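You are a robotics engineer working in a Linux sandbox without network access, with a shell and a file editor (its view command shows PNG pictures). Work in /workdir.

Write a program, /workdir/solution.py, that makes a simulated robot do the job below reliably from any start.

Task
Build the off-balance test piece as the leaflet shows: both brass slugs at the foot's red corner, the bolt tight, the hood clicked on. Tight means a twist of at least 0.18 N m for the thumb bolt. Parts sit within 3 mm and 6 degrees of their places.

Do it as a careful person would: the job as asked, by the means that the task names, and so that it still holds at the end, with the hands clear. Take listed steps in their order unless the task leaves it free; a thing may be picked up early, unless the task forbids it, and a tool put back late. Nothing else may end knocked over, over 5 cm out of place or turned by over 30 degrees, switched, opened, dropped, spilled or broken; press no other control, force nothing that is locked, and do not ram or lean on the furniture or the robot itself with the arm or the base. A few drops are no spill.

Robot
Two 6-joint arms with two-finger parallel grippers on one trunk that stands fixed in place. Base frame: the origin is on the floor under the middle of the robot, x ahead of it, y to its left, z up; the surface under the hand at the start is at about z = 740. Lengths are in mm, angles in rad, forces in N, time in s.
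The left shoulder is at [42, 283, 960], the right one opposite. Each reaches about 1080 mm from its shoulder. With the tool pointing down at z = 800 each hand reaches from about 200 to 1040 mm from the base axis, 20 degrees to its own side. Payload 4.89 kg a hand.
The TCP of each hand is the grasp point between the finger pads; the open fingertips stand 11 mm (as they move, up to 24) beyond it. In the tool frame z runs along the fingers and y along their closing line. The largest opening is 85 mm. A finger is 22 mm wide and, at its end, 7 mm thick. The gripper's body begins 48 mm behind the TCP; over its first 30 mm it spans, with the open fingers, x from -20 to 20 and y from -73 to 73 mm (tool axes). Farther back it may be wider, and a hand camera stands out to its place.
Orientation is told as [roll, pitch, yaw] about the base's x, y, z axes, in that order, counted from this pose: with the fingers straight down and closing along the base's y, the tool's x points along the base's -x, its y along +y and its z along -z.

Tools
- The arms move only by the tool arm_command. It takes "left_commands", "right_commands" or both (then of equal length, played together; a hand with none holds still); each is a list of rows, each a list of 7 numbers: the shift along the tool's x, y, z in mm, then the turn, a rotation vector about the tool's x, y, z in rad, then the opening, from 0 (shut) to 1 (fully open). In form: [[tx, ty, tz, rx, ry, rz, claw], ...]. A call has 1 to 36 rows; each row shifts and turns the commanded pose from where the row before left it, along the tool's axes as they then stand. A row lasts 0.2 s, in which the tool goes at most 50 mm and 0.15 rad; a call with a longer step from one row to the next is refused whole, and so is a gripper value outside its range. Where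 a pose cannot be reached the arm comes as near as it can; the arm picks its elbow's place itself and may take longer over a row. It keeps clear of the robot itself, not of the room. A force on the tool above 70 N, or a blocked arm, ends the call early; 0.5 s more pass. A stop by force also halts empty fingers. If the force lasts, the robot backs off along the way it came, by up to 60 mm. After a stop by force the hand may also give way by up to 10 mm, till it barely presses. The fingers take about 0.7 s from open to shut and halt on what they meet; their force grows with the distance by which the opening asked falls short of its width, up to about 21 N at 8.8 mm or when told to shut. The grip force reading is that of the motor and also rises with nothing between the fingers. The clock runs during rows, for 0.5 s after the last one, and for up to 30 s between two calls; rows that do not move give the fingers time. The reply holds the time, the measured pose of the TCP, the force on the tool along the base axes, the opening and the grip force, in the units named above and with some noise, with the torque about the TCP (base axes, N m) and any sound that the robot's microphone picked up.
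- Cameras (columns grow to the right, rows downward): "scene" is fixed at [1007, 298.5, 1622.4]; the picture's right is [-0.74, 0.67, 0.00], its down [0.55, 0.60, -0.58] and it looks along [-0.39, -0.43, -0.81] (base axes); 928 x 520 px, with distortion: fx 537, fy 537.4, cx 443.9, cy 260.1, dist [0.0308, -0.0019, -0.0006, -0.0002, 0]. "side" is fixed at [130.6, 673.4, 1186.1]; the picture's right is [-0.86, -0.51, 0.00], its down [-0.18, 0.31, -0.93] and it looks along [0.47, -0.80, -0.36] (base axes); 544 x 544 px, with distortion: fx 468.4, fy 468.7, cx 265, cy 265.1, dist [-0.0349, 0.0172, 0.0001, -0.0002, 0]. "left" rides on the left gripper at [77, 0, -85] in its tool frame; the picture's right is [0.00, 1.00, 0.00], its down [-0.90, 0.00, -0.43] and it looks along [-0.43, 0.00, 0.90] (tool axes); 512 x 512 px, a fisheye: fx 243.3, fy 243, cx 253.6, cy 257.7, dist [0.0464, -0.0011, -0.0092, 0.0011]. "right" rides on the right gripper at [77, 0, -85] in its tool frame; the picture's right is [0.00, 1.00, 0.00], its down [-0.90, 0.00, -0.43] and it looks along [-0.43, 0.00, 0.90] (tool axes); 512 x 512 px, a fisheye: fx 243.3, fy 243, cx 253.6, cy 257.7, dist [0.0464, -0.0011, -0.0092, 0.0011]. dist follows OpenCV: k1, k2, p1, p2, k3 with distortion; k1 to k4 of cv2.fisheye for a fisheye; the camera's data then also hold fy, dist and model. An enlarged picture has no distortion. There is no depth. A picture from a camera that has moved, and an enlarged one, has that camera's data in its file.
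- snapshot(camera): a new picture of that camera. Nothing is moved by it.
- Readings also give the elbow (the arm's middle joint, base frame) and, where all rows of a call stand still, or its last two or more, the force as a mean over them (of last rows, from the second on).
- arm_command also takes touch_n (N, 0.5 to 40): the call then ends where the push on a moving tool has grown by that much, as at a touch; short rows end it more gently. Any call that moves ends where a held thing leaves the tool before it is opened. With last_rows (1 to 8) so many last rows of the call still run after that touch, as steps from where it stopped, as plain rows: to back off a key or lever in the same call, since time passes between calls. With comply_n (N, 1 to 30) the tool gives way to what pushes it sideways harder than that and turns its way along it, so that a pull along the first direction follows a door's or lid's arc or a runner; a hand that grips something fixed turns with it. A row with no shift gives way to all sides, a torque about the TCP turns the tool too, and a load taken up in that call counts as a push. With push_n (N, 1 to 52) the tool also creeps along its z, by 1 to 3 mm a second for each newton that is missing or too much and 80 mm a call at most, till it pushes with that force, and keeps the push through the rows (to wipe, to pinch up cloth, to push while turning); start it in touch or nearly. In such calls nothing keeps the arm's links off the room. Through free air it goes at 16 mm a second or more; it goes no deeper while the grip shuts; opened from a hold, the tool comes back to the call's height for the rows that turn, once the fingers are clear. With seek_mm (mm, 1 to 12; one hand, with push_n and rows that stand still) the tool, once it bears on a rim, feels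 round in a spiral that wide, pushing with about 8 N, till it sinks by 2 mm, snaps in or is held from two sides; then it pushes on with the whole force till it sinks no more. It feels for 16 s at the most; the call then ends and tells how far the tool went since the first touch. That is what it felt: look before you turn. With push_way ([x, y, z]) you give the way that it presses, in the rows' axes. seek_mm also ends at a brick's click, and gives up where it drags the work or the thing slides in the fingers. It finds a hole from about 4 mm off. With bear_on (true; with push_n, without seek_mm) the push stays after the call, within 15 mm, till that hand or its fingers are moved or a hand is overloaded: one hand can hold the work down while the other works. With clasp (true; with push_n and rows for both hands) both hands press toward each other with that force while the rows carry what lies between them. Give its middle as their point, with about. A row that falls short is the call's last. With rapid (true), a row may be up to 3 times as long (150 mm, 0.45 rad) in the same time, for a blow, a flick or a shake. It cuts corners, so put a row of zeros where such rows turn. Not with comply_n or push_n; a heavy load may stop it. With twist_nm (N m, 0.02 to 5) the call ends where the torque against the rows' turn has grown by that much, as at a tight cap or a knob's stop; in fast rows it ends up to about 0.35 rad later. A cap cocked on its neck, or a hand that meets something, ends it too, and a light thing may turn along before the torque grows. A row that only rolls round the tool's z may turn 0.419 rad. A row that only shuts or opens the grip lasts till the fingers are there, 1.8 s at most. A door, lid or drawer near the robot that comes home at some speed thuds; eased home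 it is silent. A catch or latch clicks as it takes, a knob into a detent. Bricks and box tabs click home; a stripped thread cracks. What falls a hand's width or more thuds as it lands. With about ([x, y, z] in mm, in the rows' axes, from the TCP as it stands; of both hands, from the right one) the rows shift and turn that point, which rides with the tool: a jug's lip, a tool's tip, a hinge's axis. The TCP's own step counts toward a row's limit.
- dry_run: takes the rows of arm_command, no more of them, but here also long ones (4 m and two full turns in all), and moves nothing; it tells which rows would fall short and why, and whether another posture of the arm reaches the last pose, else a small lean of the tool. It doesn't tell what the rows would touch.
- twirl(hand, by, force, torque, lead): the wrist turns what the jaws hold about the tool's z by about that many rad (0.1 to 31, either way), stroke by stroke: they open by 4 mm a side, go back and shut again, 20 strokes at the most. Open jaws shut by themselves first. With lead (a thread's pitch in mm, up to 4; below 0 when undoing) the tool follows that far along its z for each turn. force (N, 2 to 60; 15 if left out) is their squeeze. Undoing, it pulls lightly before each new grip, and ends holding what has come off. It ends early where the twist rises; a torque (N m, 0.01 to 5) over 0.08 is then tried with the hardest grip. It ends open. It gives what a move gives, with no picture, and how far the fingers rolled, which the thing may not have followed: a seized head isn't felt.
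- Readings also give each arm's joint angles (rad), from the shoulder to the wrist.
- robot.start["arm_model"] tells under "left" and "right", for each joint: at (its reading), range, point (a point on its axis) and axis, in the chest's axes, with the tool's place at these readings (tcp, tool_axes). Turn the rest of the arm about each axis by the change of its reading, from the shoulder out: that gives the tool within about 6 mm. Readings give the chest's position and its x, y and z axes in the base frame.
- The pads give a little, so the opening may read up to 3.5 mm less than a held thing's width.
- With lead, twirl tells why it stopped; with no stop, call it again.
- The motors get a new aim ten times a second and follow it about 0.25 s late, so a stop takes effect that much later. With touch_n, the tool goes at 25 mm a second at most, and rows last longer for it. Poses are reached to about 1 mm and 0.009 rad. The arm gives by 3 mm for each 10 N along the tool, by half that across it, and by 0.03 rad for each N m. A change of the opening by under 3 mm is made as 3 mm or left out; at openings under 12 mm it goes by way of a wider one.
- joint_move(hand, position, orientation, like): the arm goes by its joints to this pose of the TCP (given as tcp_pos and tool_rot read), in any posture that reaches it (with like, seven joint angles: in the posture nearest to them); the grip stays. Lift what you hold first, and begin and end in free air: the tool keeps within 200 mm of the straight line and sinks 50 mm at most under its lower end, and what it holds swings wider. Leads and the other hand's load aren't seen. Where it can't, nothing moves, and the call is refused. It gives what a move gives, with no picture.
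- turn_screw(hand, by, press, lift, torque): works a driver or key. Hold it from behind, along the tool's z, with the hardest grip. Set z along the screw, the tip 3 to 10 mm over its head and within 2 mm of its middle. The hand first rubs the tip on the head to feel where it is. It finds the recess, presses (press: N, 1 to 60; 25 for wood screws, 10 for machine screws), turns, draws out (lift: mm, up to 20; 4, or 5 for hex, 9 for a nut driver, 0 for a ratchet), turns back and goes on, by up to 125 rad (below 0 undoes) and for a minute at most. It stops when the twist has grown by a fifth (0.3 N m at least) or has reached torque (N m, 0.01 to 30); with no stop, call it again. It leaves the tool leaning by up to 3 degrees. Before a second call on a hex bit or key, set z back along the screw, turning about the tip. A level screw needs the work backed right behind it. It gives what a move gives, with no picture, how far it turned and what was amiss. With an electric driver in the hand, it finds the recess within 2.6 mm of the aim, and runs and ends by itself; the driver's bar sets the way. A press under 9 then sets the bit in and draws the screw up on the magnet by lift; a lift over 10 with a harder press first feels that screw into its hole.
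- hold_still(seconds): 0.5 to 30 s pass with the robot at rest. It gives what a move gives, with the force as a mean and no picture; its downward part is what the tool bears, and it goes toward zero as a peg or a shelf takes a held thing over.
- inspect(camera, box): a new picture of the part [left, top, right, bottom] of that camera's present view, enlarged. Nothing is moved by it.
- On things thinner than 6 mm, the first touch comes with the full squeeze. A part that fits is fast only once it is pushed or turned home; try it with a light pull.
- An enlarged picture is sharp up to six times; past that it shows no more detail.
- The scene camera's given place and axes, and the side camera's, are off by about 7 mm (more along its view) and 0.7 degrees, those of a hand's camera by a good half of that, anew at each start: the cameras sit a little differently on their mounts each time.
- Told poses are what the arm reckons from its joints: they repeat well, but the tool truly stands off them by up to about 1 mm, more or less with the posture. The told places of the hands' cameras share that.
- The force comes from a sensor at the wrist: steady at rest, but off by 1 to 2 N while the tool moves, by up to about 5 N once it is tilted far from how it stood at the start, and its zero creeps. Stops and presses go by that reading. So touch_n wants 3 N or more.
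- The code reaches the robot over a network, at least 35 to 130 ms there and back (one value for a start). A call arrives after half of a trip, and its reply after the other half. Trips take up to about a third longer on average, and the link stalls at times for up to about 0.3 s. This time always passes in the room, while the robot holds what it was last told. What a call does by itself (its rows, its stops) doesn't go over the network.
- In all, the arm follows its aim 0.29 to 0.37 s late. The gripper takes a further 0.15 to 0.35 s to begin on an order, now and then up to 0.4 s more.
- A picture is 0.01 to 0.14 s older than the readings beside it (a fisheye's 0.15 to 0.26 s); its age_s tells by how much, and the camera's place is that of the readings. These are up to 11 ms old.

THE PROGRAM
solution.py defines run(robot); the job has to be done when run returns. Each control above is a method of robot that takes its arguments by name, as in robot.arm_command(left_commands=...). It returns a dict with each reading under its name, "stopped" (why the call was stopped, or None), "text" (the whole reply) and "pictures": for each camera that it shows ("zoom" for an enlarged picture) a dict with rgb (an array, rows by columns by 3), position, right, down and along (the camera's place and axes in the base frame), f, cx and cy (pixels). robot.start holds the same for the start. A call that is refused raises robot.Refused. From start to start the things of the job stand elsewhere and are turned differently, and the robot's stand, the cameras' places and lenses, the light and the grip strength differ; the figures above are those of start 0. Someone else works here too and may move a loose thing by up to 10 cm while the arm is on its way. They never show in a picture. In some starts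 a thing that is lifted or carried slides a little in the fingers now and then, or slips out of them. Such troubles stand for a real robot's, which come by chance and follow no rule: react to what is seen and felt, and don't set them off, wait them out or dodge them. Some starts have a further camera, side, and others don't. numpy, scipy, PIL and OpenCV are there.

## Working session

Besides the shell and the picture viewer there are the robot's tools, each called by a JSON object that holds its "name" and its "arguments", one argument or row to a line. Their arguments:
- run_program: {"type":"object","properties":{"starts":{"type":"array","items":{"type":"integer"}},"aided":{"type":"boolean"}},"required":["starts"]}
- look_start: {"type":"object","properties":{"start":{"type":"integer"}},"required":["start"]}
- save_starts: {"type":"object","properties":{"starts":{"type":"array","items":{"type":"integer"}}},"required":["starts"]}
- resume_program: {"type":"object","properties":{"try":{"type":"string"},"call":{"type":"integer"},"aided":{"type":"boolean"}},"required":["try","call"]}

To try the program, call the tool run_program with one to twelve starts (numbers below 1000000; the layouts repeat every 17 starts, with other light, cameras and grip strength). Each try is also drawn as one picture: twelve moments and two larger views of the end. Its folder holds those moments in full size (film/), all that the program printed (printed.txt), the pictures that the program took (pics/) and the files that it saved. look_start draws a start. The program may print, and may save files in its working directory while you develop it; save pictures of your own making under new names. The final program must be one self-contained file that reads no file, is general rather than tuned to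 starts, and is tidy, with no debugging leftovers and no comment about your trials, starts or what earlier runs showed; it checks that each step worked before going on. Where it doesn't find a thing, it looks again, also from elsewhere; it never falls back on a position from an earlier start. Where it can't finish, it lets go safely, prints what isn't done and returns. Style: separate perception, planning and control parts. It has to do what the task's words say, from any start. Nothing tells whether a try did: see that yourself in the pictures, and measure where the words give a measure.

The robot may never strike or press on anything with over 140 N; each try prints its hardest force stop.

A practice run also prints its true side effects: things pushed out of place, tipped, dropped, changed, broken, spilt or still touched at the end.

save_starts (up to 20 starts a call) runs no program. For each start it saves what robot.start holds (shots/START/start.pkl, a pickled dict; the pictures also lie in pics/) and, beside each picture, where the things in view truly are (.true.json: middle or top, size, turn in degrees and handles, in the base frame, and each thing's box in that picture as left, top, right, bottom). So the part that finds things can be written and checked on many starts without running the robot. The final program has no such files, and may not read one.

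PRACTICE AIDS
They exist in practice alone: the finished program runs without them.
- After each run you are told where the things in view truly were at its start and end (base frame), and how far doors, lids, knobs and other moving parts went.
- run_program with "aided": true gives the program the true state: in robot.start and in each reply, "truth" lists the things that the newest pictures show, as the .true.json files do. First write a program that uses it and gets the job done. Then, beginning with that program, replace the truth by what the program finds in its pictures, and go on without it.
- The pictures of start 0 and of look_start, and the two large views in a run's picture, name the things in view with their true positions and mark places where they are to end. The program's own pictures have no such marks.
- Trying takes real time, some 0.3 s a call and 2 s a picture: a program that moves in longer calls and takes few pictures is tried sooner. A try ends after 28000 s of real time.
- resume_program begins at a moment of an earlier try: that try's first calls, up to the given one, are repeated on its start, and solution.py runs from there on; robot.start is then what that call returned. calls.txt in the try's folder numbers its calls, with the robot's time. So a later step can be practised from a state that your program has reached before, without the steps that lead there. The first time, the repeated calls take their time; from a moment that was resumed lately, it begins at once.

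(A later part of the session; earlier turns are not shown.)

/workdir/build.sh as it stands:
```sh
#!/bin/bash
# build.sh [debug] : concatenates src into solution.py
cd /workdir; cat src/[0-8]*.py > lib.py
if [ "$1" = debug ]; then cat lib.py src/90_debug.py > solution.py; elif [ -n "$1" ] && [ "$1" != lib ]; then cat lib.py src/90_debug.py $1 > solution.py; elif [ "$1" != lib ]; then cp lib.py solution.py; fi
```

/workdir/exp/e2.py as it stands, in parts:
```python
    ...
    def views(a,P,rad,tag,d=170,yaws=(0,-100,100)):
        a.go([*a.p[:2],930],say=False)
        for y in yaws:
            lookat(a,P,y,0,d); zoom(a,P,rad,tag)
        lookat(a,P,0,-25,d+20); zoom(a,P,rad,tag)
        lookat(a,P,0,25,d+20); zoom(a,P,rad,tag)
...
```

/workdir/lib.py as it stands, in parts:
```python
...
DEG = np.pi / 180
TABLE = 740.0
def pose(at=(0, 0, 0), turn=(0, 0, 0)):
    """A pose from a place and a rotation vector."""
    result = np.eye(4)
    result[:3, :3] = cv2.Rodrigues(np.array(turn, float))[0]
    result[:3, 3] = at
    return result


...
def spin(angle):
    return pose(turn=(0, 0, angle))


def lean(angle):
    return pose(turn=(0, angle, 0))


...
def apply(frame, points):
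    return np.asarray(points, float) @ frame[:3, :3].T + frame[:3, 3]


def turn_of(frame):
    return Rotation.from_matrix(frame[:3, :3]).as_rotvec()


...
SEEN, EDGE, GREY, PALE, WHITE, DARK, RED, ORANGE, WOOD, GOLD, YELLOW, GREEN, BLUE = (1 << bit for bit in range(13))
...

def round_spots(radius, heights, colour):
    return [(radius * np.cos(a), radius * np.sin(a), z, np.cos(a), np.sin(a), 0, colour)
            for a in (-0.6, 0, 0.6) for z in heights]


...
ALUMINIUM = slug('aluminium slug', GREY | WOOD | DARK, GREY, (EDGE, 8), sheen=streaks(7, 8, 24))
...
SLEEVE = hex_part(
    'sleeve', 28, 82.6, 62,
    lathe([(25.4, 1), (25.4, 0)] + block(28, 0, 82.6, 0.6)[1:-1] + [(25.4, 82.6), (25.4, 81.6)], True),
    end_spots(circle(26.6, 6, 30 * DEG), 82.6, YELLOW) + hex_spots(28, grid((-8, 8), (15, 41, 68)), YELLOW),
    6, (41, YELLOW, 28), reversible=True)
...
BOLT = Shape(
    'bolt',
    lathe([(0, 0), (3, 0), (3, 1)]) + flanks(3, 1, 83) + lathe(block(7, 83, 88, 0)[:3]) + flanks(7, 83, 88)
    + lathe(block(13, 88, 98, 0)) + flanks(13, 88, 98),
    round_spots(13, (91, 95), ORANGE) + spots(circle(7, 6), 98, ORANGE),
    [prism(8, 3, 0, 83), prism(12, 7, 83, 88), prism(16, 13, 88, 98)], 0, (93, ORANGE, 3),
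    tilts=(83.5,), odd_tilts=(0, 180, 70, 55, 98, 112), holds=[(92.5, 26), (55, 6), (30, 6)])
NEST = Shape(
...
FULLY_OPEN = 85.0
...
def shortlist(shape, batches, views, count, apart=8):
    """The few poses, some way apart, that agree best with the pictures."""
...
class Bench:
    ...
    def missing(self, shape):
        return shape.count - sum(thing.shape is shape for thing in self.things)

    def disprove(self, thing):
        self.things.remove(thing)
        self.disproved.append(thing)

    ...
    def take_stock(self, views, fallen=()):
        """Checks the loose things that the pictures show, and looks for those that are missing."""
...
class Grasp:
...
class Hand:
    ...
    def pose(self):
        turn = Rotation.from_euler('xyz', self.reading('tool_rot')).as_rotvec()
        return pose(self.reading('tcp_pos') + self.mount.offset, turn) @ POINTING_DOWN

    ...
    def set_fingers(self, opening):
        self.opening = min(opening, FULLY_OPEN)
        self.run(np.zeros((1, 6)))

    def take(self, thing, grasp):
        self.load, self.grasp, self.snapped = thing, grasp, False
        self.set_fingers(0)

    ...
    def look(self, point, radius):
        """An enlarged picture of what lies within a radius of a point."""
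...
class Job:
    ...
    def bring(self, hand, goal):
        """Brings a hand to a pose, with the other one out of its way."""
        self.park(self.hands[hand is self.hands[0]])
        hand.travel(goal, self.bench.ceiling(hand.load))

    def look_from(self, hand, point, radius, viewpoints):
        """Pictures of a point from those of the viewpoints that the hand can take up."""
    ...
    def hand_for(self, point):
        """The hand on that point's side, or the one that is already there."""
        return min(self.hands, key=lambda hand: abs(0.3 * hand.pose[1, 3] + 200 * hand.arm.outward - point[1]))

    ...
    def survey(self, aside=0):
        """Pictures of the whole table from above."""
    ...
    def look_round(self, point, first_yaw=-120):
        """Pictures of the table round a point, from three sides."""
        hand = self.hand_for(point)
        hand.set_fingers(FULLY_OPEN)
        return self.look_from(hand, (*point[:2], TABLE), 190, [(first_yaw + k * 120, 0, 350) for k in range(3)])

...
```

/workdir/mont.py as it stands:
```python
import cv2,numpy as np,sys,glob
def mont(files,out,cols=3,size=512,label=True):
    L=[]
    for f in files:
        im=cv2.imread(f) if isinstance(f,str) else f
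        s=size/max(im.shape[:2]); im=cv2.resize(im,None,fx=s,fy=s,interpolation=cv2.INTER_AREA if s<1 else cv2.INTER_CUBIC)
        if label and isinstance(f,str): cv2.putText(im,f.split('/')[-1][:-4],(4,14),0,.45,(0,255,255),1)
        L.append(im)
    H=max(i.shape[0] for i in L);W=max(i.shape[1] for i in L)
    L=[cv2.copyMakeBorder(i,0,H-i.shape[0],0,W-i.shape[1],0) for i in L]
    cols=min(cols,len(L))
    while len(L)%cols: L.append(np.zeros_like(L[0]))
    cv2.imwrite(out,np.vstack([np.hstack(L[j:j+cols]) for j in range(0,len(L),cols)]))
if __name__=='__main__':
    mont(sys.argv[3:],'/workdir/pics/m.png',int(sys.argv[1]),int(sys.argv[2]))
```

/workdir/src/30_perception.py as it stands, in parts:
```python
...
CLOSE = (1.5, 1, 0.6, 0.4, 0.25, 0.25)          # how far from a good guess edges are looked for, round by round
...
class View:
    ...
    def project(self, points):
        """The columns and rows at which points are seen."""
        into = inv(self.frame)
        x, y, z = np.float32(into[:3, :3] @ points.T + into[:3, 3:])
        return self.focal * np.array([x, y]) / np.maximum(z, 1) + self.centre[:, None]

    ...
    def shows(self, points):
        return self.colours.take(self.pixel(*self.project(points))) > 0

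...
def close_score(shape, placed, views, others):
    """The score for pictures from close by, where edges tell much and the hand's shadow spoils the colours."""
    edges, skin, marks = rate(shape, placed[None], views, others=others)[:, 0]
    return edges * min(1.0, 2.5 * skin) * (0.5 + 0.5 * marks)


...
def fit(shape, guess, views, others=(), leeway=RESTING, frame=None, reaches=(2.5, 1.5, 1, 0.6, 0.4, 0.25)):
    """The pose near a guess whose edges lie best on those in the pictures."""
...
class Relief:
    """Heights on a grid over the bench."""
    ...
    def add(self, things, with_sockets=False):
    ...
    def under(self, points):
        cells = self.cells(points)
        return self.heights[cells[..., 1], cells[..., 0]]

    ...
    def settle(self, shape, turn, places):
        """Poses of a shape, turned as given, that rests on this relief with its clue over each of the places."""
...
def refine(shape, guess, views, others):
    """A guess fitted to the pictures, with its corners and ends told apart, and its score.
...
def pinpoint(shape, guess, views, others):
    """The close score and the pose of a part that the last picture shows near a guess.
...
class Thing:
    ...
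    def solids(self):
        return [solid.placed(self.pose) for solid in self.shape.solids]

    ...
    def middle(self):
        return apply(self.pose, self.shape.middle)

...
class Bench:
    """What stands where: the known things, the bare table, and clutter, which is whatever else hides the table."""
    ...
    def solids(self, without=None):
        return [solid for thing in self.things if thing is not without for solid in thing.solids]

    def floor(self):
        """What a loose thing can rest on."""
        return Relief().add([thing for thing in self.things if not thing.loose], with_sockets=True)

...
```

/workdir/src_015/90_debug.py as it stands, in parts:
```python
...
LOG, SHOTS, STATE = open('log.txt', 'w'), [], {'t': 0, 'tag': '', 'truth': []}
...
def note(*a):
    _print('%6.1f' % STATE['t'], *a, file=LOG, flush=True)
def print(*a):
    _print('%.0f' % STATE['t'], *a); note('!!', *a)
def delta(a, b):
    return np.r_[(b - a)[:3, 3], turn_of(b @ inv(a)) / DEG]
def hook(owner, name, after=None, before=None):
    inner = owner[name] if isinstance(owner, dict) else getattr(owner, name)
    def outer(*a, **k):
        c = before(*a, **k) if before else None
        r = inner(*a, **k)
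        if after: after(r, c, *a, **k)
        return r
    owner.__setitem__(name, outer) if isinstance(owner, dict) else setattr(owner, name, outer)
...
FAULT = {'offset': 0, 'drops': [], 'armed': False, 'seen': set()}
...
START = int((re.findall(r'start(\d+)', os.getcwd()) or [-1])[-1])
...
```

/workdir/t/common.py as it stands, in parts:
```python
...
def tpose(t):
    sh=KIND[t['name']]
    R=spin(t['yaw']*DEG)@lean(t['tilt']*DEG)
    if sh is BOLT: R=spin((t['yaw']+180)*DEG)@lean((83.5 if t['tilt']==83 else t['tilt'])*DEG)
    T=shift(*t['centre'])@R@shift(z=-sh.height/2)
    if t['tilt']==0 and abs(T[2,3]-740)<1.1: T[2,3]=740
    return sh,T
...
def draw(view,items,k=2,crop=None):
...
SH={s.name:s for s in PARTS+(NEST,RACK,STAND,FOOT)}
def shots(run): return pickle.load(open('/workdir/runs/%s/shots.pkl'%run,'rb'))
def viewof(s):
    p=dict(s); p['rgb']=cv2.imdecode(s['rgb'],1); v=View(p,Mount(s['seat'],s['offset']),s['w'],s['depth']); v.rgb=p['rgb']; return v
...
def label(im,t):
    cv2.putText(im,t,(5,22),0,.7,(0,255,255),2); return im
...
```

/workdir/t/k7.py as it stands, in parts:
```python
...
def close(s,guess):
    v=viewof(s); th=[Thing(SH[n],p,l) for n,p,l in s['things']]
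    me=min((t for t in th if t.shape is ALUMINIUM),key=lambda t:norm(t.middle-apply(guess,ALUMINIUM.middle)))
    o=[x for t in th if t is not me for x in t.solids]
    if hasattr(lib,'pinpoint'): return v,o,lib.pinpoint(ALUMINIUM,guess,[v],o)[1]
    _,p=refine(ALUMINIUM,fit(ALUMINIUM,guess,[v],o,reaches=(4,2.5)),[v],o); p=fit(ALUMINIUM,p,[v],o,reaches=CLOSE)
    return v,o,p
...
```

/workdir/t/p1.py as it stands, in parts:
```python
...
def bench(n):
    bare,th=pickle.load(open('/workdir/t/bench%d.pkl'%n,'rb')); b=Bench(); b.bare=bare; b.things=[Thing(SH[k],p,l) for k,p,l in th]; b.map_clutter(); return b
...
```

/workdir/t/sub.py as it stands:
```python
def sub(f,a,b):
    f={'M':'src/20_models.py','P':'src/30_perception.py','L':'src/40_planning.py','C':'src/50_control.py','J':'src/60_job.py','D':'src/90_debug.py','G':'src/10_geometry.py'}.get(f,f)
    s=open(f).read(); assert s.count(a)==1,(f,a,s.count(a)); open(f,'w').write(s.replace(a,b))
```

View /workdir/pics/m.png

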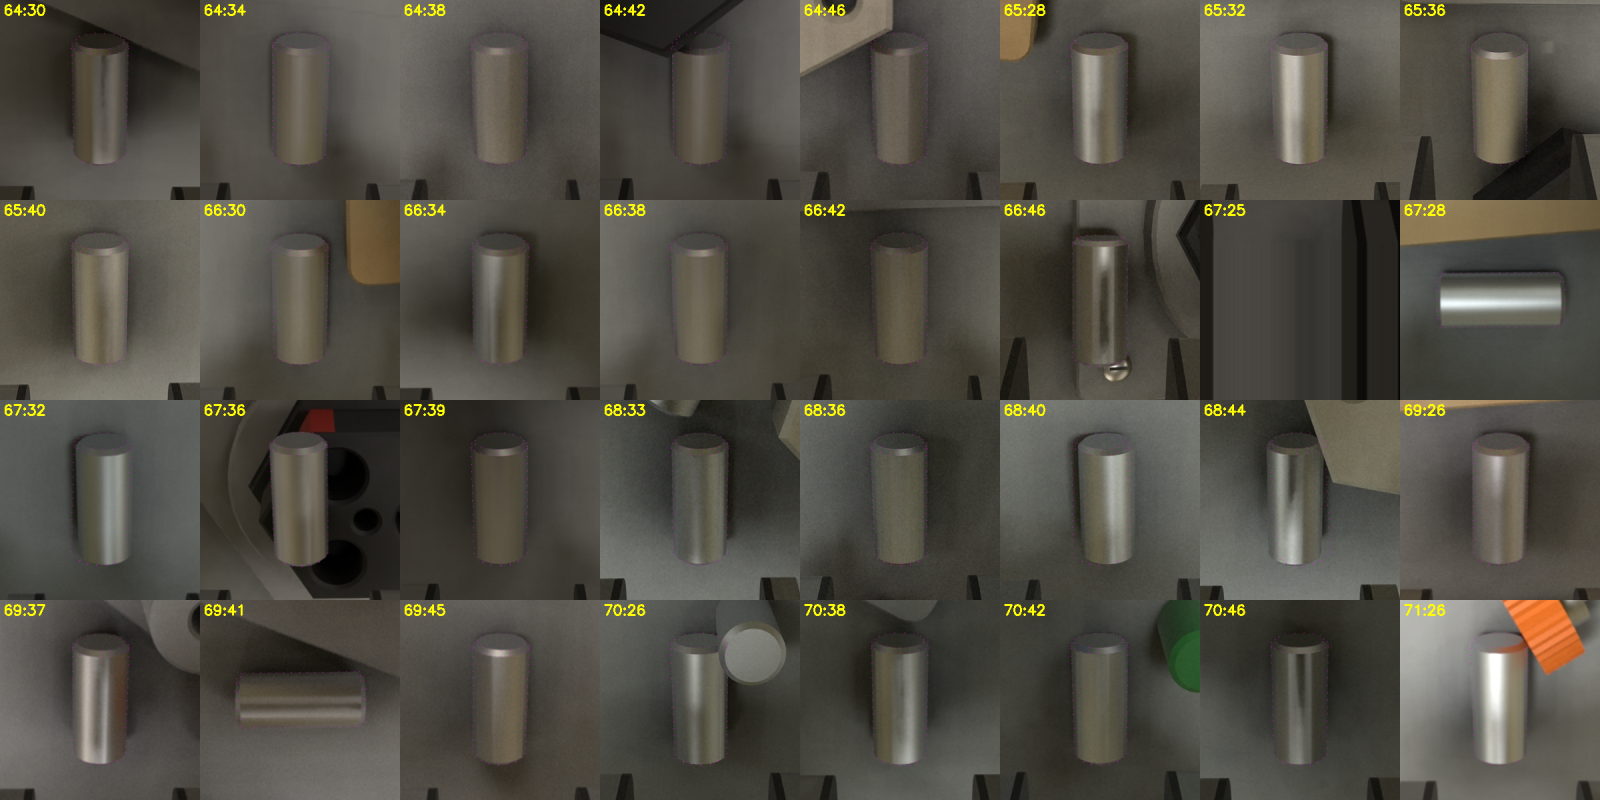

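```bash
cd /workdir && cat > t/k8.py <<'E'
# false close looks
from k0 import *
import multiprocessing as mp; cv2.setNumThreads(1)
def one(run):
    rng=np.random.default_rng(1); out=[]; S=shots(run)
    for i,s in enumerate(S):
        if s['tag']!='look_closely': continue
        v=viewof(s); b=Bench(); b.things=[Thing(SH[n],p,l) for n,p,l in s['things']]; fl=b.floor(); o=b.solids()
        loose=Relief().add(t for t in b.things if t.loose); got=0
        for _ in range(60):
            at=apply(s['tool'],(0,0,65))[:2]+rng.uniform(-45,45,2)
            if loose.under(at)>TABLE or any(norm(t.middle[:2]-at)<28 for t in b.things if t.shape.count==2): continue
            tilt=rng.choice([90,90,0]); g=fl.settle(ALUMINIUM,spin(rng.uniform(0,7))@lean(tilt*DEG),at[None])[0]
            if not v.shows(apply(g,ALUMINIUM.corners)).all(): continue
            r,p=pinpoint(ALUMINIUM,g,[v],o); out.append((r,tilt,run,i,p)); got+=1
            if got==3: break
    return out
with mp.Pool(2) as p: R=sum(p.map(one,['016_start%d'%k for k in range(64,72)]+['015_start%d'%k for k in (51,53,58,59,60,61)]),[])
for tilt in (0,90): print(tilt,sum(r[1]==tilt for r in R),np.percentile([r[0] for r in R if r[1]==tilt],(50,90,99,100)))
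R.sort(key=lambda r:-r[0]); ims=[]
for r,tilt,run,i,p in R[:8]: ims.append(label(draw(viewof(shots(run)[i]),[(ALUMINIUM,p)],1,(apply(p,ALUMINIUM.middle),300)),'%.2f %d'%(r,tilt)))
mont(ims,'pics/m.png',8,200)
E
export OMP_NUM_THREADS=1 OPENBLAS_NUM_THREADS=1; time python t/k8.py
cat > t/k9.py <<'E'
# all logged close looks: old way against pinpoint
from common import *
import multiprocessing as mp; cv2.setNumThreads(1)
def one(run):
    S=shots(run); out=[]
    for i,s in enumerate(S):
        if s['tag']!='look_closely': continue
        v=viewof(s); th=[Thing(SH[n],p,l) for n,p,l in s['things']]
        aim=v.frame; me=min((t for t in th if t.loose),key=lambda t:norm(v.project(t.middle[None])[:,0]-256)); sh=me.shape
        o=[x for t in th if t is not me for x in t.solids]; t0=time.time()
        _,p=refine(sh,fit(sh,me.pose,[v],o,reaches=(4,2.5)),[v],o); p=fit(sh,p,[v],o,reaches=CLOSE); r=close_score(sh,p,[v],o)
        t0=time.time(); r2,p2=pinpoint(sh,me.pose,[v],o)
        out.append((run[-2:],i,sh.name,r,r2,norm(apply(p-p2,sh.middle)),norm(turn_of(inv(p)@p2))/DEG if sh.folds else np.arccos(min(1,abs(p[:3,2]@p2[:3,2])))/DEG,time.time()-t0))
    return out
runs=sorted(d.split('/')[-1] for d in glob.glob('/workdir/runs/01[345]_start*') if glob.glob(d+'/shots.pkl'))
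with mp.Pool(2) as p: R=sum(p.map(one,runs,1),[])
for r in R:
    if r[5]>1 or r[6]>2 or r[4]<.35 and r[2]!='bolt': print(r[:3],np.array(r[3:]))
for n in {r[2] for r in R}:
    a=np.array([r[3:] for r in R if r[2]==n]); print(n,len(a),'score',np.percentile(a[:,1],(0,5,50)),'time',a[:,4].max().round(1))
E
time python t/k9.py
```

```text
0 173 [0.06 0.2  0.37 0.5 ]
90 264 [-0.    0.04  0.28  0.56]
('34', 66, 'bolt') [0.5  0.5  1.08 1.67 0.22]
('34', 68, 'bolt') [0.29 0.41 2.07 2.49 0.23]
('41', 52, 'bolt') [0.44 0.46 1.18 1.35 0.24]
('42', 52, 'bolt') [0.49 0.57 3.28 4.87 0.22]
('43', 58, 'bolt') [0.46 0.57 0.9  2.   0.25]
('44', 51, 'end plate') [0.18 0.55 3.96 6.94 0.48]
('44', 63, 'bolt') [0.33 0.53 2.45 1.35 0.21]
('45', 65, 'bolt') [0.54 0.56 1.34 1.77 0.23]
('45', 67, 'bolt') [0.36 0.39 2.72 3.38 0.21]
('45', 79, 'hood') [0.39 0.39 0.66 4.32 0.69]
('45', 82, 'hood') [ 0.74  0.74  0.   60.    0.69]
('45', 84, 'hood') [  0.77   0.77   0.   180.     0.61]
('45', 88, 'hood') [  0.74   0.74   0.   120.     0.63]
('45', 90, 'hood') [ 0.75  0.75  0.   60.    0.73]
('45', 92, 'hood') [  0.76   0.76   0.02 120.     0.64]
('45', 94, 'hood') [ 0.75  0.75  0.01 60.    0.62]
('45', 100, 'hood') [  0.76   0.76   0.01 120.     0.62]
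('47', 55, 'bolt') [0.53 0.61 1.5  3.06 0.22]
('48', 59, 'bolt') [0.46 0.65 1.36 1.68 0.22]
('52', 52, 'bolt') [0.56 0.59 1.48 1.81 0.26]
('52', 54, 'bolt') [0.4  0.54 1.04 0.89 0.23]
('51', 75, 'bolt') [0.38 0.56 1.58 0.64 0.19]
('53', 31, 'carrier') [ 0.    0.    7.53 65.    0.79]
('54', 60, 'keeper') [0.01 0.03 3.31 0.04 0.58]
('55', 55, 'green slug') [0.53 0.53 0.44 2.37 0.17]
('55', 76, 'bolt') [0.64 0.66 0.78 2.2  0.22]
('57', 58, 'bolt') [0.43 0.49 2.47 3.39 0.22]
('59', 74, 'green slug') [0.3  0.66 6.47 0.29 0.17]
('60', 29, 'aluminium slug') [0.   0.05 8.22 4.16 0.16]
('60', 32, 'aluminium slug') [0.   0.22 6.73 0.01 0.15]
('60', 36, 'aluminium slug') [0.   0.   0.   0.   0.17]
('60', 40, 'aluminium slug') [ 0.    0.08 13.89  2.78  0.14]
('60', 41, 'aluminium slug') [ 0.    0.03  7.21 10.98  0.15]
('60', 45, 'aluminium slug') [ 0.    0.1   8.44 25.18  0.19]
('60', 49, 'aluminium slug') [0.28 0.28 0.   0.   0.18]
('60', 64, 'aluminium slug') [0.24 0.25 0.34 2.77 0.17]
('60', 68, 'aluminium slug') [0.   0.   0.   0.   0.16]
('62', 73, 'hood') [  0.     0.01   5.96 180.     0.68]
hood 61 score [0.01 0.58 0.75] time 0.8
keeper 31 score [0.03 0.56 0.64] time 0.7
green slug 55 score [0.52 0.59 0.69] time 0.2
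sleeve 28 score [0.7  0.72 0.76] time 0.7
bolt 40 score [0.38 0.39 0.57] time 0.3
brass slug 46 score [0.57 0.6  0.68] time 0.2
aluminium slug 61 score [0.   0.05 0.58] time 0.2
end plate 27 score [0.54 0.54 0.58] time 0.7
carrier 39 score [0.   0.57 0.67] time 1.0
real	0m50.826s
user	1m28.000s
sys	0m0.901s

real	1m55.186s
user	3m45.699s
sys	0m1.440s
```

View /workdir/pics/m.png

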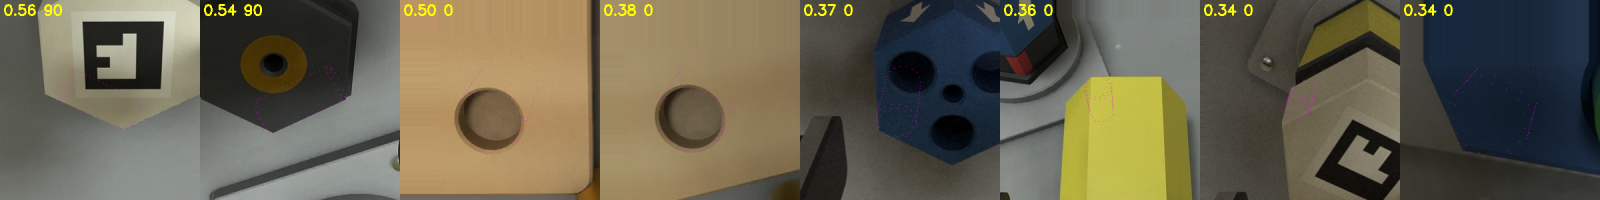

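```bash
cd /workdir && PYTHONPATH=t python - <<'E'
from sub import sub
sub('J','''        if rating < (0.18 if shape is BOLT else 0.35):      # its shank is a mirror
            self.last_seen = thing.middle
            self.bench.disprove(thing)
''','''        if rating < (0.35 if shape.folds else 0.27):        # round parts show fewer clear edges
            self.write_off(thing, thing.middle)
''')
sub('J','''        self.last_seen = things[0].middle
        self.bench.things.remove(things[0])
''','''        self.write_off(things[0], things[0].middle)
''')
sub('J','''        self.last_seen = hand.pose[:3, 3]
        over_target = norm((self.last_seen - target[:3, 3])[:2]) < 60
''','''        last_seen = hand.pose[:3, 3]
        over_target = norm((last_seen - target[:3, 3])[:2]) < 60
''')
sub('J','''        self.fallen.add(shape)
        self.bench.things.remove(thing)
        return None
''','''        self.fallen.add(shape)
        self.write_off(thing, last_seen)
        return None
''')
sub('J','''        self.last_seen = None   # where a part was lost
''','''        self.last_seen = None   # where a part was lost
        self.searches = 0       # how many there have been since a part was last taken
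''')
sub('J','''        ways = [self.survey, lambda: self.look_round(foot, -100), lambda: self.survey(60)]
        if self.last_seen is not None:
            ways.insert(0, lambda: self.look_round(self.last_seen))
        for way in ways:
            if not self.bench.missing(shape):
                break
            self.bench.take_stock(way(), self.fallen)
            self.fallen.add(shape)
''','''        ways = [self.survey, lambda: self.look_round(foot, -100), lambda: self.survey(60)]
        if self.last_seen is not None:
            ways.insert(0, lambda: self.look_round(self.last_seen))
        for _ in ways:
            if not self.bench.missing(shape):
                break
            self.bench.take_stock(ways[self.searches % len(ways)](), self.fallen)
            self.searches += 1
            self.fallen.add(shape)
''')
sub('J','''    def hunt(self, shape):''','''    def write_off(self, thing, last_seen):
        """Takes a part off the map, so that it will be hunted for."""
        self.bench.disprove(thing)
        self.last_seen = last_seen

    def hunt(self, shape):''')
sub('J','''        hand.take(thing, Grasp(inv(transfer.start) @ hand.pose, transfer.grasp.width))
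''','''        hand.take(thing, Grasp(inv(transfer.start) @ hand.pose, transfer.grasp.width))
        self.searches = 0
''')
sub('J','''            self.bring(hand, tool)
            views.append(hand.look(point, radius))
''','''            with suppress(Mishap):
                self.bring(hand, tool)
                views.append(hand.look(point, radius))
''')
sub('J','''        hand = self.hand_for(point)
        hand.set_fingers(FULLY_OPEN)
        return self.look_from(hand, (*point[:2], TABLE), 190, [(first_yaw + k * 120, 0, 350) for k in range(3)])
''','''        hand, middle = self.hand_for(point), (np.clip(point[0], 450, 780), point[1], TABLE)
        hand.set_fingers(FULLY_OPEN)
        return self.look_from(hand, middle, 190, [(first_yaw + k * 120, 0, 350) for k in range(3)])
''')
sub('J','''        return seen @ inv(base.pose) @ goal
''','''        if shape is SLEEVE:     # it has to pass both the foot and the keeper, which may sit a little twisted
            seen = seen @ spin(-turn_of(inv(base.pose) @ seen)[2] / 2)
        return seen @ inv(base.pose) @ goal
''')
sub('J','''        for _ in range(10):
            try:''','''        for _ in range(16):
            try:''')
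sub('P','''    for start in [fit(shape, guess, views[-1:], others, reaches=(4, 2.5))] + shortlist(shape, [nudges], views[-1:], 3, 2):
        placed = fit(shape, refine(shape, start, views, others)[1], views[-1:], others, reaches=CLOSE)
        found.append((close_score(shape, placed, views[-1:], others), placed))
''','''    for start in [fit(shape, guess, last, others, reaches=(4, 2.5))] + shortlist(shape, [nudges], last, 3, 2):
        placed = fit(shape, refine(shape, start, views, others)[1], last, others, reaches=CLOSE)
        found.append((close_score(shape, placed, last, others), placed))
''')
sub('P','''    middle, found = pose(apply(guess, shape.middle)), []''','''    middle, last, found = pose(apply(guess, shape.middle)), views[-1:], []''')
sub('D','''hook(globals(), 'refine', lambda r, c, sh, g, v, o: STATE['tag'] == 'look_closely' and note('REFINE', sh.name, '%.2f' % close_score(sh, r[1], v, o), delta(g, r[1])''','''hook(globals(), 'pinpoint', lambda r, c, sh, g, v, o: note('REFINE', sh.name, '%.2f' % r[0], delta(g, r[1])''')
E
./build.sh lib; awk 'length>120' lib.py
cat > t/k10.py <<'E'
from common import *
for d in sorted(glob.glob('/workdir/runs/01[45]_start*')):
    S=shots(d.split('/')[-1])
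    for i,s in enumerate(S):
        if s['tag']!='look_closely' or not s['truth']: continue
        th=[Thing(SH[n],p,l) for n,p,l in s['things']]; b=[t for t in th if t.shape is BOLT and t.loose]
        if not b or norm(b[0].middle[:2]-s['tool'][:2,3])>90: continue
        v=viewof(s); me=min((t for t in th if t.loose),key=lambda t:norm(v.project(t.middle[None])[:,0]-256)); sh=me.shape
        if sh is not BOLT: continue
        T=[tpose(t)[1] for t in s['truth'] if t['name']=='thumb bolt'][0]
        o=[x for t in th if t is not me for x in t.solids]
        _,p=refine(sh,fit(sh,me.pose,[v],o,reaches=(4,2.5)),[v],o); p=fit(sh,p,[v],o,reaches=CLOSE); r2,p2=pinpoint(sh,me.pose,[v],o)
        print(d[-2:],i,*[np.r_[apply(inv(T)@q,(0,0,93))[1:]-(0,93),(inv(T)@q)[1,2]/DEG].round(1) for q in (p,p2)],end=' | ')
E
python t/k10.py
```

```text
34 66 [-0.  -0.6 -1. ] [ 0.2 -0.7  0.6] | 34 68 [ 0.7 -1.1  0.5] [ 0.8 -1.  -2. ] | 34 72 [ 0.2 -1.2  2.2] [ 0.4 -1.3  3.3] | 39 54 [ 1.3  0.4 -0.5] [2.5 0.2 1. ] | 41 52 [ 0.4 -0.1 -0.7] [ 0.5 -0.1 -2.1] | 42 52 [-43.3 -44.6 -56.8] [-43.3 -44.2 -56.9] | 42 54 [-44.3 -45.6 -56.9] [-44.2 -45.5 -56.9] | 43 58 [-0.5 -0.1 -1. ] [ 1.9 -0.1  1. ] | 44 58 [ 0.5 -1.3 -0.4] [ 0.5 -1.3 -0.4] | 44 59 [ 0.5 -1.7  0.6] [ 0.5 -1.7  0.6] | 44 63 [-5.7 -1.7 -8.6] [-7.1 -1.8 -7.3] | 44 67 [-5.9 -1.7 -6.1] [-7.4 -1.8 -7.4] | 45 58 [-0.2  0.2  0.8] [-0.2  0.2  0.8] | 45 60 [ 1.3  1.2 -0.6] [ 1.3  1.2 -0.6] | 45 64 [ 43.9 -42.6  56.9] [ 43.9 -42.6  56.9] | 45 65 [ 43.3 -42.3  56.9] [ 43.4 -42.3  56.9] | 45 67 [ 44.4 -42.8  56.9] [ 44.4 -43.   56.8] | 45 71 [ 43.5 -43.5  56.9] [ 43.6 -43.5  56.9] | 47 55 [ 0.2 -0.3  1.5] [-3.6 -0.3 -1.6] | 48 59 [-0.1  0.6  1.6] [-0.1  0.6 -0.1] | 48 64 [-1.1  0.8 -0.4] [-1.1  0.8 -0.4] | Traceback (most recent call last):
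  File "/workdir/t/k10.py", line 3, in <module>
    S=shots(d.split('/')[-1])
  File "/workdir/t/common.py", line 43, in shots
    def shots(run): return pickle.load(open('/workdir/runs/%s/shots.pkl'%run,'rb'))
                                       ~~~~^^^^^^^^^^^^^^^^^^^^^^^^^^^^^^^^^^^^^^^
FileNotFoundError: [Errno 2] No such file or directory: '/workdir/runs/014_start49/shots.pkl'
```

```bash
cd /workdir && export OMP_NUM_THREADS=1 OPENBLAS_NUM_THREADS=1; (python t/a3.py 0 9 > t/a3a.out 2>&1 & python t/a3.py 9 18 > t/a3b.out 2>&1; wait); grep -hE "MISSED|TURNED|alum|time|Error" t/a3a.out t/a3b.out
```

```text
  false 31 aluminium slug 0.35 [983.69 -32.53 747.25] tilt 90
time 30.5 {'rack': 1.5, 'bolt s': 0.8, 'sleeve': 1.9, 'carrie': 3.3, 'hood': 3.2, 'keeper': 4.2, 'end pl': 3.7, 'bolt': 1.4, 'brass ': 1.8, 'green ': 2.4, 'alumin': 5.7}
aluminium slug false   n  78 score min -0.04 med 0.19 max 0.35  err med 0.00 max 0.00
aluminium slug         n  18 score min 0.32 med 0.47 max 0.55  err med 0.75 max 2.32
time 27.0 {'rack': 1.2, 'bolt s': 1.1, 'sleeve': 1.6, 'carrie': 3.0, 'hood': 2.4, 'keeper': 3.5, 'end pl': 2.8, 'bolt': 2.0, 'brass ': 1.9, 'green ': 1.9, 'alumin': 5.1}
aluminium slug false   n  77 score min -0.04 med 0.17 max 0.25  err med 0.00 max 0.00
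aluminium slug         n  18 score min 0.41 med 0.48 max 0.53  err med 0.85 max 1.82
```

```bash
cd /workdir && cat > t/k11.py <<'E'
from common import *
ims=[]
for run,i in (('014_start47',55),('014_start43',58),('014_start39',54),('014_start44',63),('015_start57',58),('014_start42',52)):
    s=shots(run)[i]; th=[Thing(SH[n],p,l) for n,p,l in s['things']]; me=[t for t in th if t.shape is BOLT][0]; v=viewof(s); sh=BOLT
    o=[x for t in th if t is not me for x in t.solids]
    _,p=refine(sh,fit(sh,me.pose,[v],o,reaches=(4,2.5)),[v],o); p=fit(sh,p,[v],o,reaches=CLOSE); r2,p2=pinpoint(sh,me.pose,[v],o)
    print(apply(inv(me.pose)@p,(0,0,93)),apply(inv(me.pose)@p2,(0,0,93)))
    for q in (p,p2): ims.append(label(draw(v,[(sh,q)],2,(apply(p,(0,0,55)),340)),'%.2f'%close_score(sh,q,[v],o)))
mont(ims,'pics/m.png',4,420)
E
python t/k11.py
```

```text
[-0.09 -0.65 92.19] [-0.1  -4.49 92.13]
[-0.01  0.2  92.92] [-0.02  2.63 92.8 ]
[ 0.1   1.57 93.88] [ 0.08  2.78 93.66]
[-0.03 -0.43 92.73] [-0.02 -1.85 92.82]
[-0.03 -0.11 92.72] [-0.   -0.27 92.97]
[-0.01 -0.8  92.88] [-0.01 -0.34 92.92]
```

View /workdir/pics/m.png

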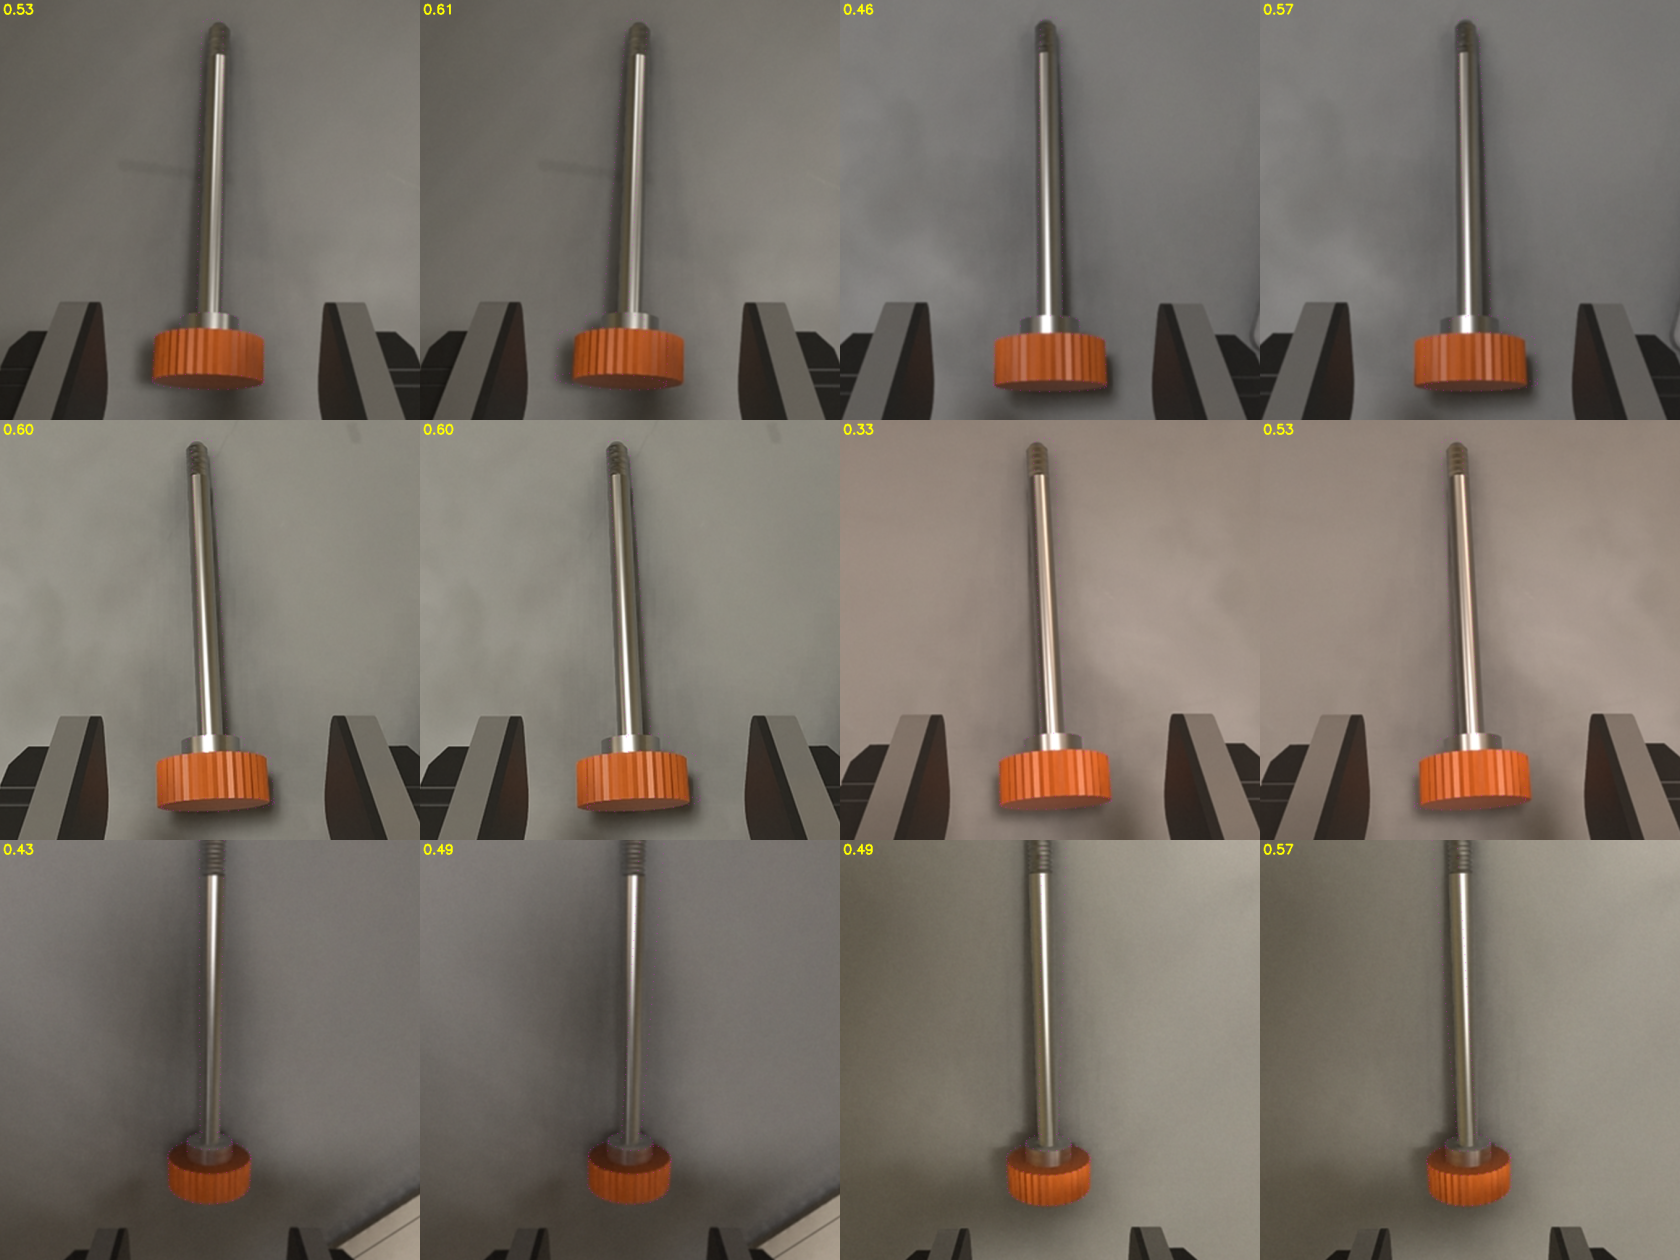

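```bash
cd /workdir && PYTHONPATH=t python - <<'E'
from sub import sub
sub('M','''def round_spots(radius, heights, colour):''','''def round_spots(radius, heights, colour, angles=(-0.6, 0, 0.6)):''')
sub('M','''            for a in (-0.6, 0, 0.6) for z in heights]''','''            for a in angles for z in heights]''')
sub('M','''    tilts=(83.5,), odd''','''    marks=round_spots(13, (91, 95), ORANGE, (-1.15, -1, 1, 1.15)),
    tilts=(83.5,), odd''')
sub('t/k10.py',"01[45]_start*')):","01[345]_start*')):\n    if not glob.glob(d+'/shots.pkl'): continue")
sub('t/k10.py',"        o=[x","        if abs((inv(T)@me.pose)[1,2])>.06: continue\n        o=[x")
sub('t/k10.py',"for q in (p,p2)],","for q in (p,p2)],'%.2f'%r2,")
E
./build.sh lib; python t/k10.py
```

```text
34 66 [-0.  -0.6 -1. ] [-0.  -0.6 -1. ] 0.50 | 34 68 [ 0.7 -1.1  0.5] [ 0.8 -1.  -2. ] 0.41 | 39 54 [ 1.3  0.4 -0.5] [ 0.5  0.4 -2.6] 0.53 | 41 52 [ 0.4 -0.1 -0.7] [ 0.5 -0.1 -2.1] 0.46 | 43 58 [-0.5 -0.1 -1. ] [-0.3 -0.1 -2.4] 0.50 | 44 58 [ 0.5 -1.3 -0.4] [ 0.5 -1.3 -0.4] 0.54 | 44 59 [ 0.5 -1.7  0.6] [ 0.5 -1.7  0.6] 0.56 | 45 58 [-0.2  0.2  0.8] [-0.2  0.2  0.8] 0.60 | 45 60 [ 1.3  1.2 -0.6] [ 1.3  1.2 -0.6] 0.57 | 47 55 [ 0.2 -0.3  1.5] [ 0.2 -0.3  1.5] 0.53 | 48 64 [-1.1  0.8 -0.4] [-1.1  0.8 -0.4] 0.65 | 50 53 [ 0.6 -0.3  0.3] [ 0.6 -0.3  0.3] 0.64 | 52 52 [0.9 1.6 0.3] [0.8 1.6 2.1] 0.59 | 52 54 [-0.8 -0.3 -0.6] [-1.2 -0.3  0.3] 0.54 | 49 52 [0.7 0.4 1.1] [0.7 0.4 1.1] 0.53 | 51 71 [-0.5 -0.9 -0.8] [-0.5 -0.9 -0.8] 0.47 | 54 84 [-0.3  0.3  0.4] [-0.3  0.3  0.4] 0.61 | 55 76 [-0.3  0.3  0.7] [-0.3  0.3  0.8] 0.64 | 57 58 [-0.7 -0.1  0.7] [-0.9  0.1 -2.7] 0.49 | 61 95 [ 0.  -0.4  1. ] [-0.1 -0.3 -0.6] 0.49 | 61 97 [ 0.2 -0.  -0.1] [ 0.2 -0.  -0.1] 0.47 | 62 61 [-1.   0.3 -0.5] [-1.   0.3 -0.5] 0.65 | 62 63 [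 0.3 -0.9 -0.4] [ 0.3 -0.9 -0.4] 0.53 | 
```

```bash
cd /workdir && cat > exp/fault2.py <<'E'
CASES = {72: ['alu', 'alu'], 73: ['alu', 'bra', 'alu'], 74: ['alu', 'gre', 'bol'], 75: ['alu', 'alu', 'alu'], 76: ['alu', 'bra', 'bra'], 77: ['alu', 'alu', 'bol'],
         78: ['alu', 'gre', 'gre'], 79: ['alu', 'alu'], 80: ['alu', 'bol', 'bol'], 81: ['alu', 'alu', 'sle'], 82: ['alu', 'alu', 'bra'], 83: ['alu', 'alu', 'kee']}
FAULT.update(drops=CASES.get(START, ['alu', 'alu']))
note('FAULT', START, FAULT)
E
./build.sh exp/fault2.py
```

```text
(no output)
```

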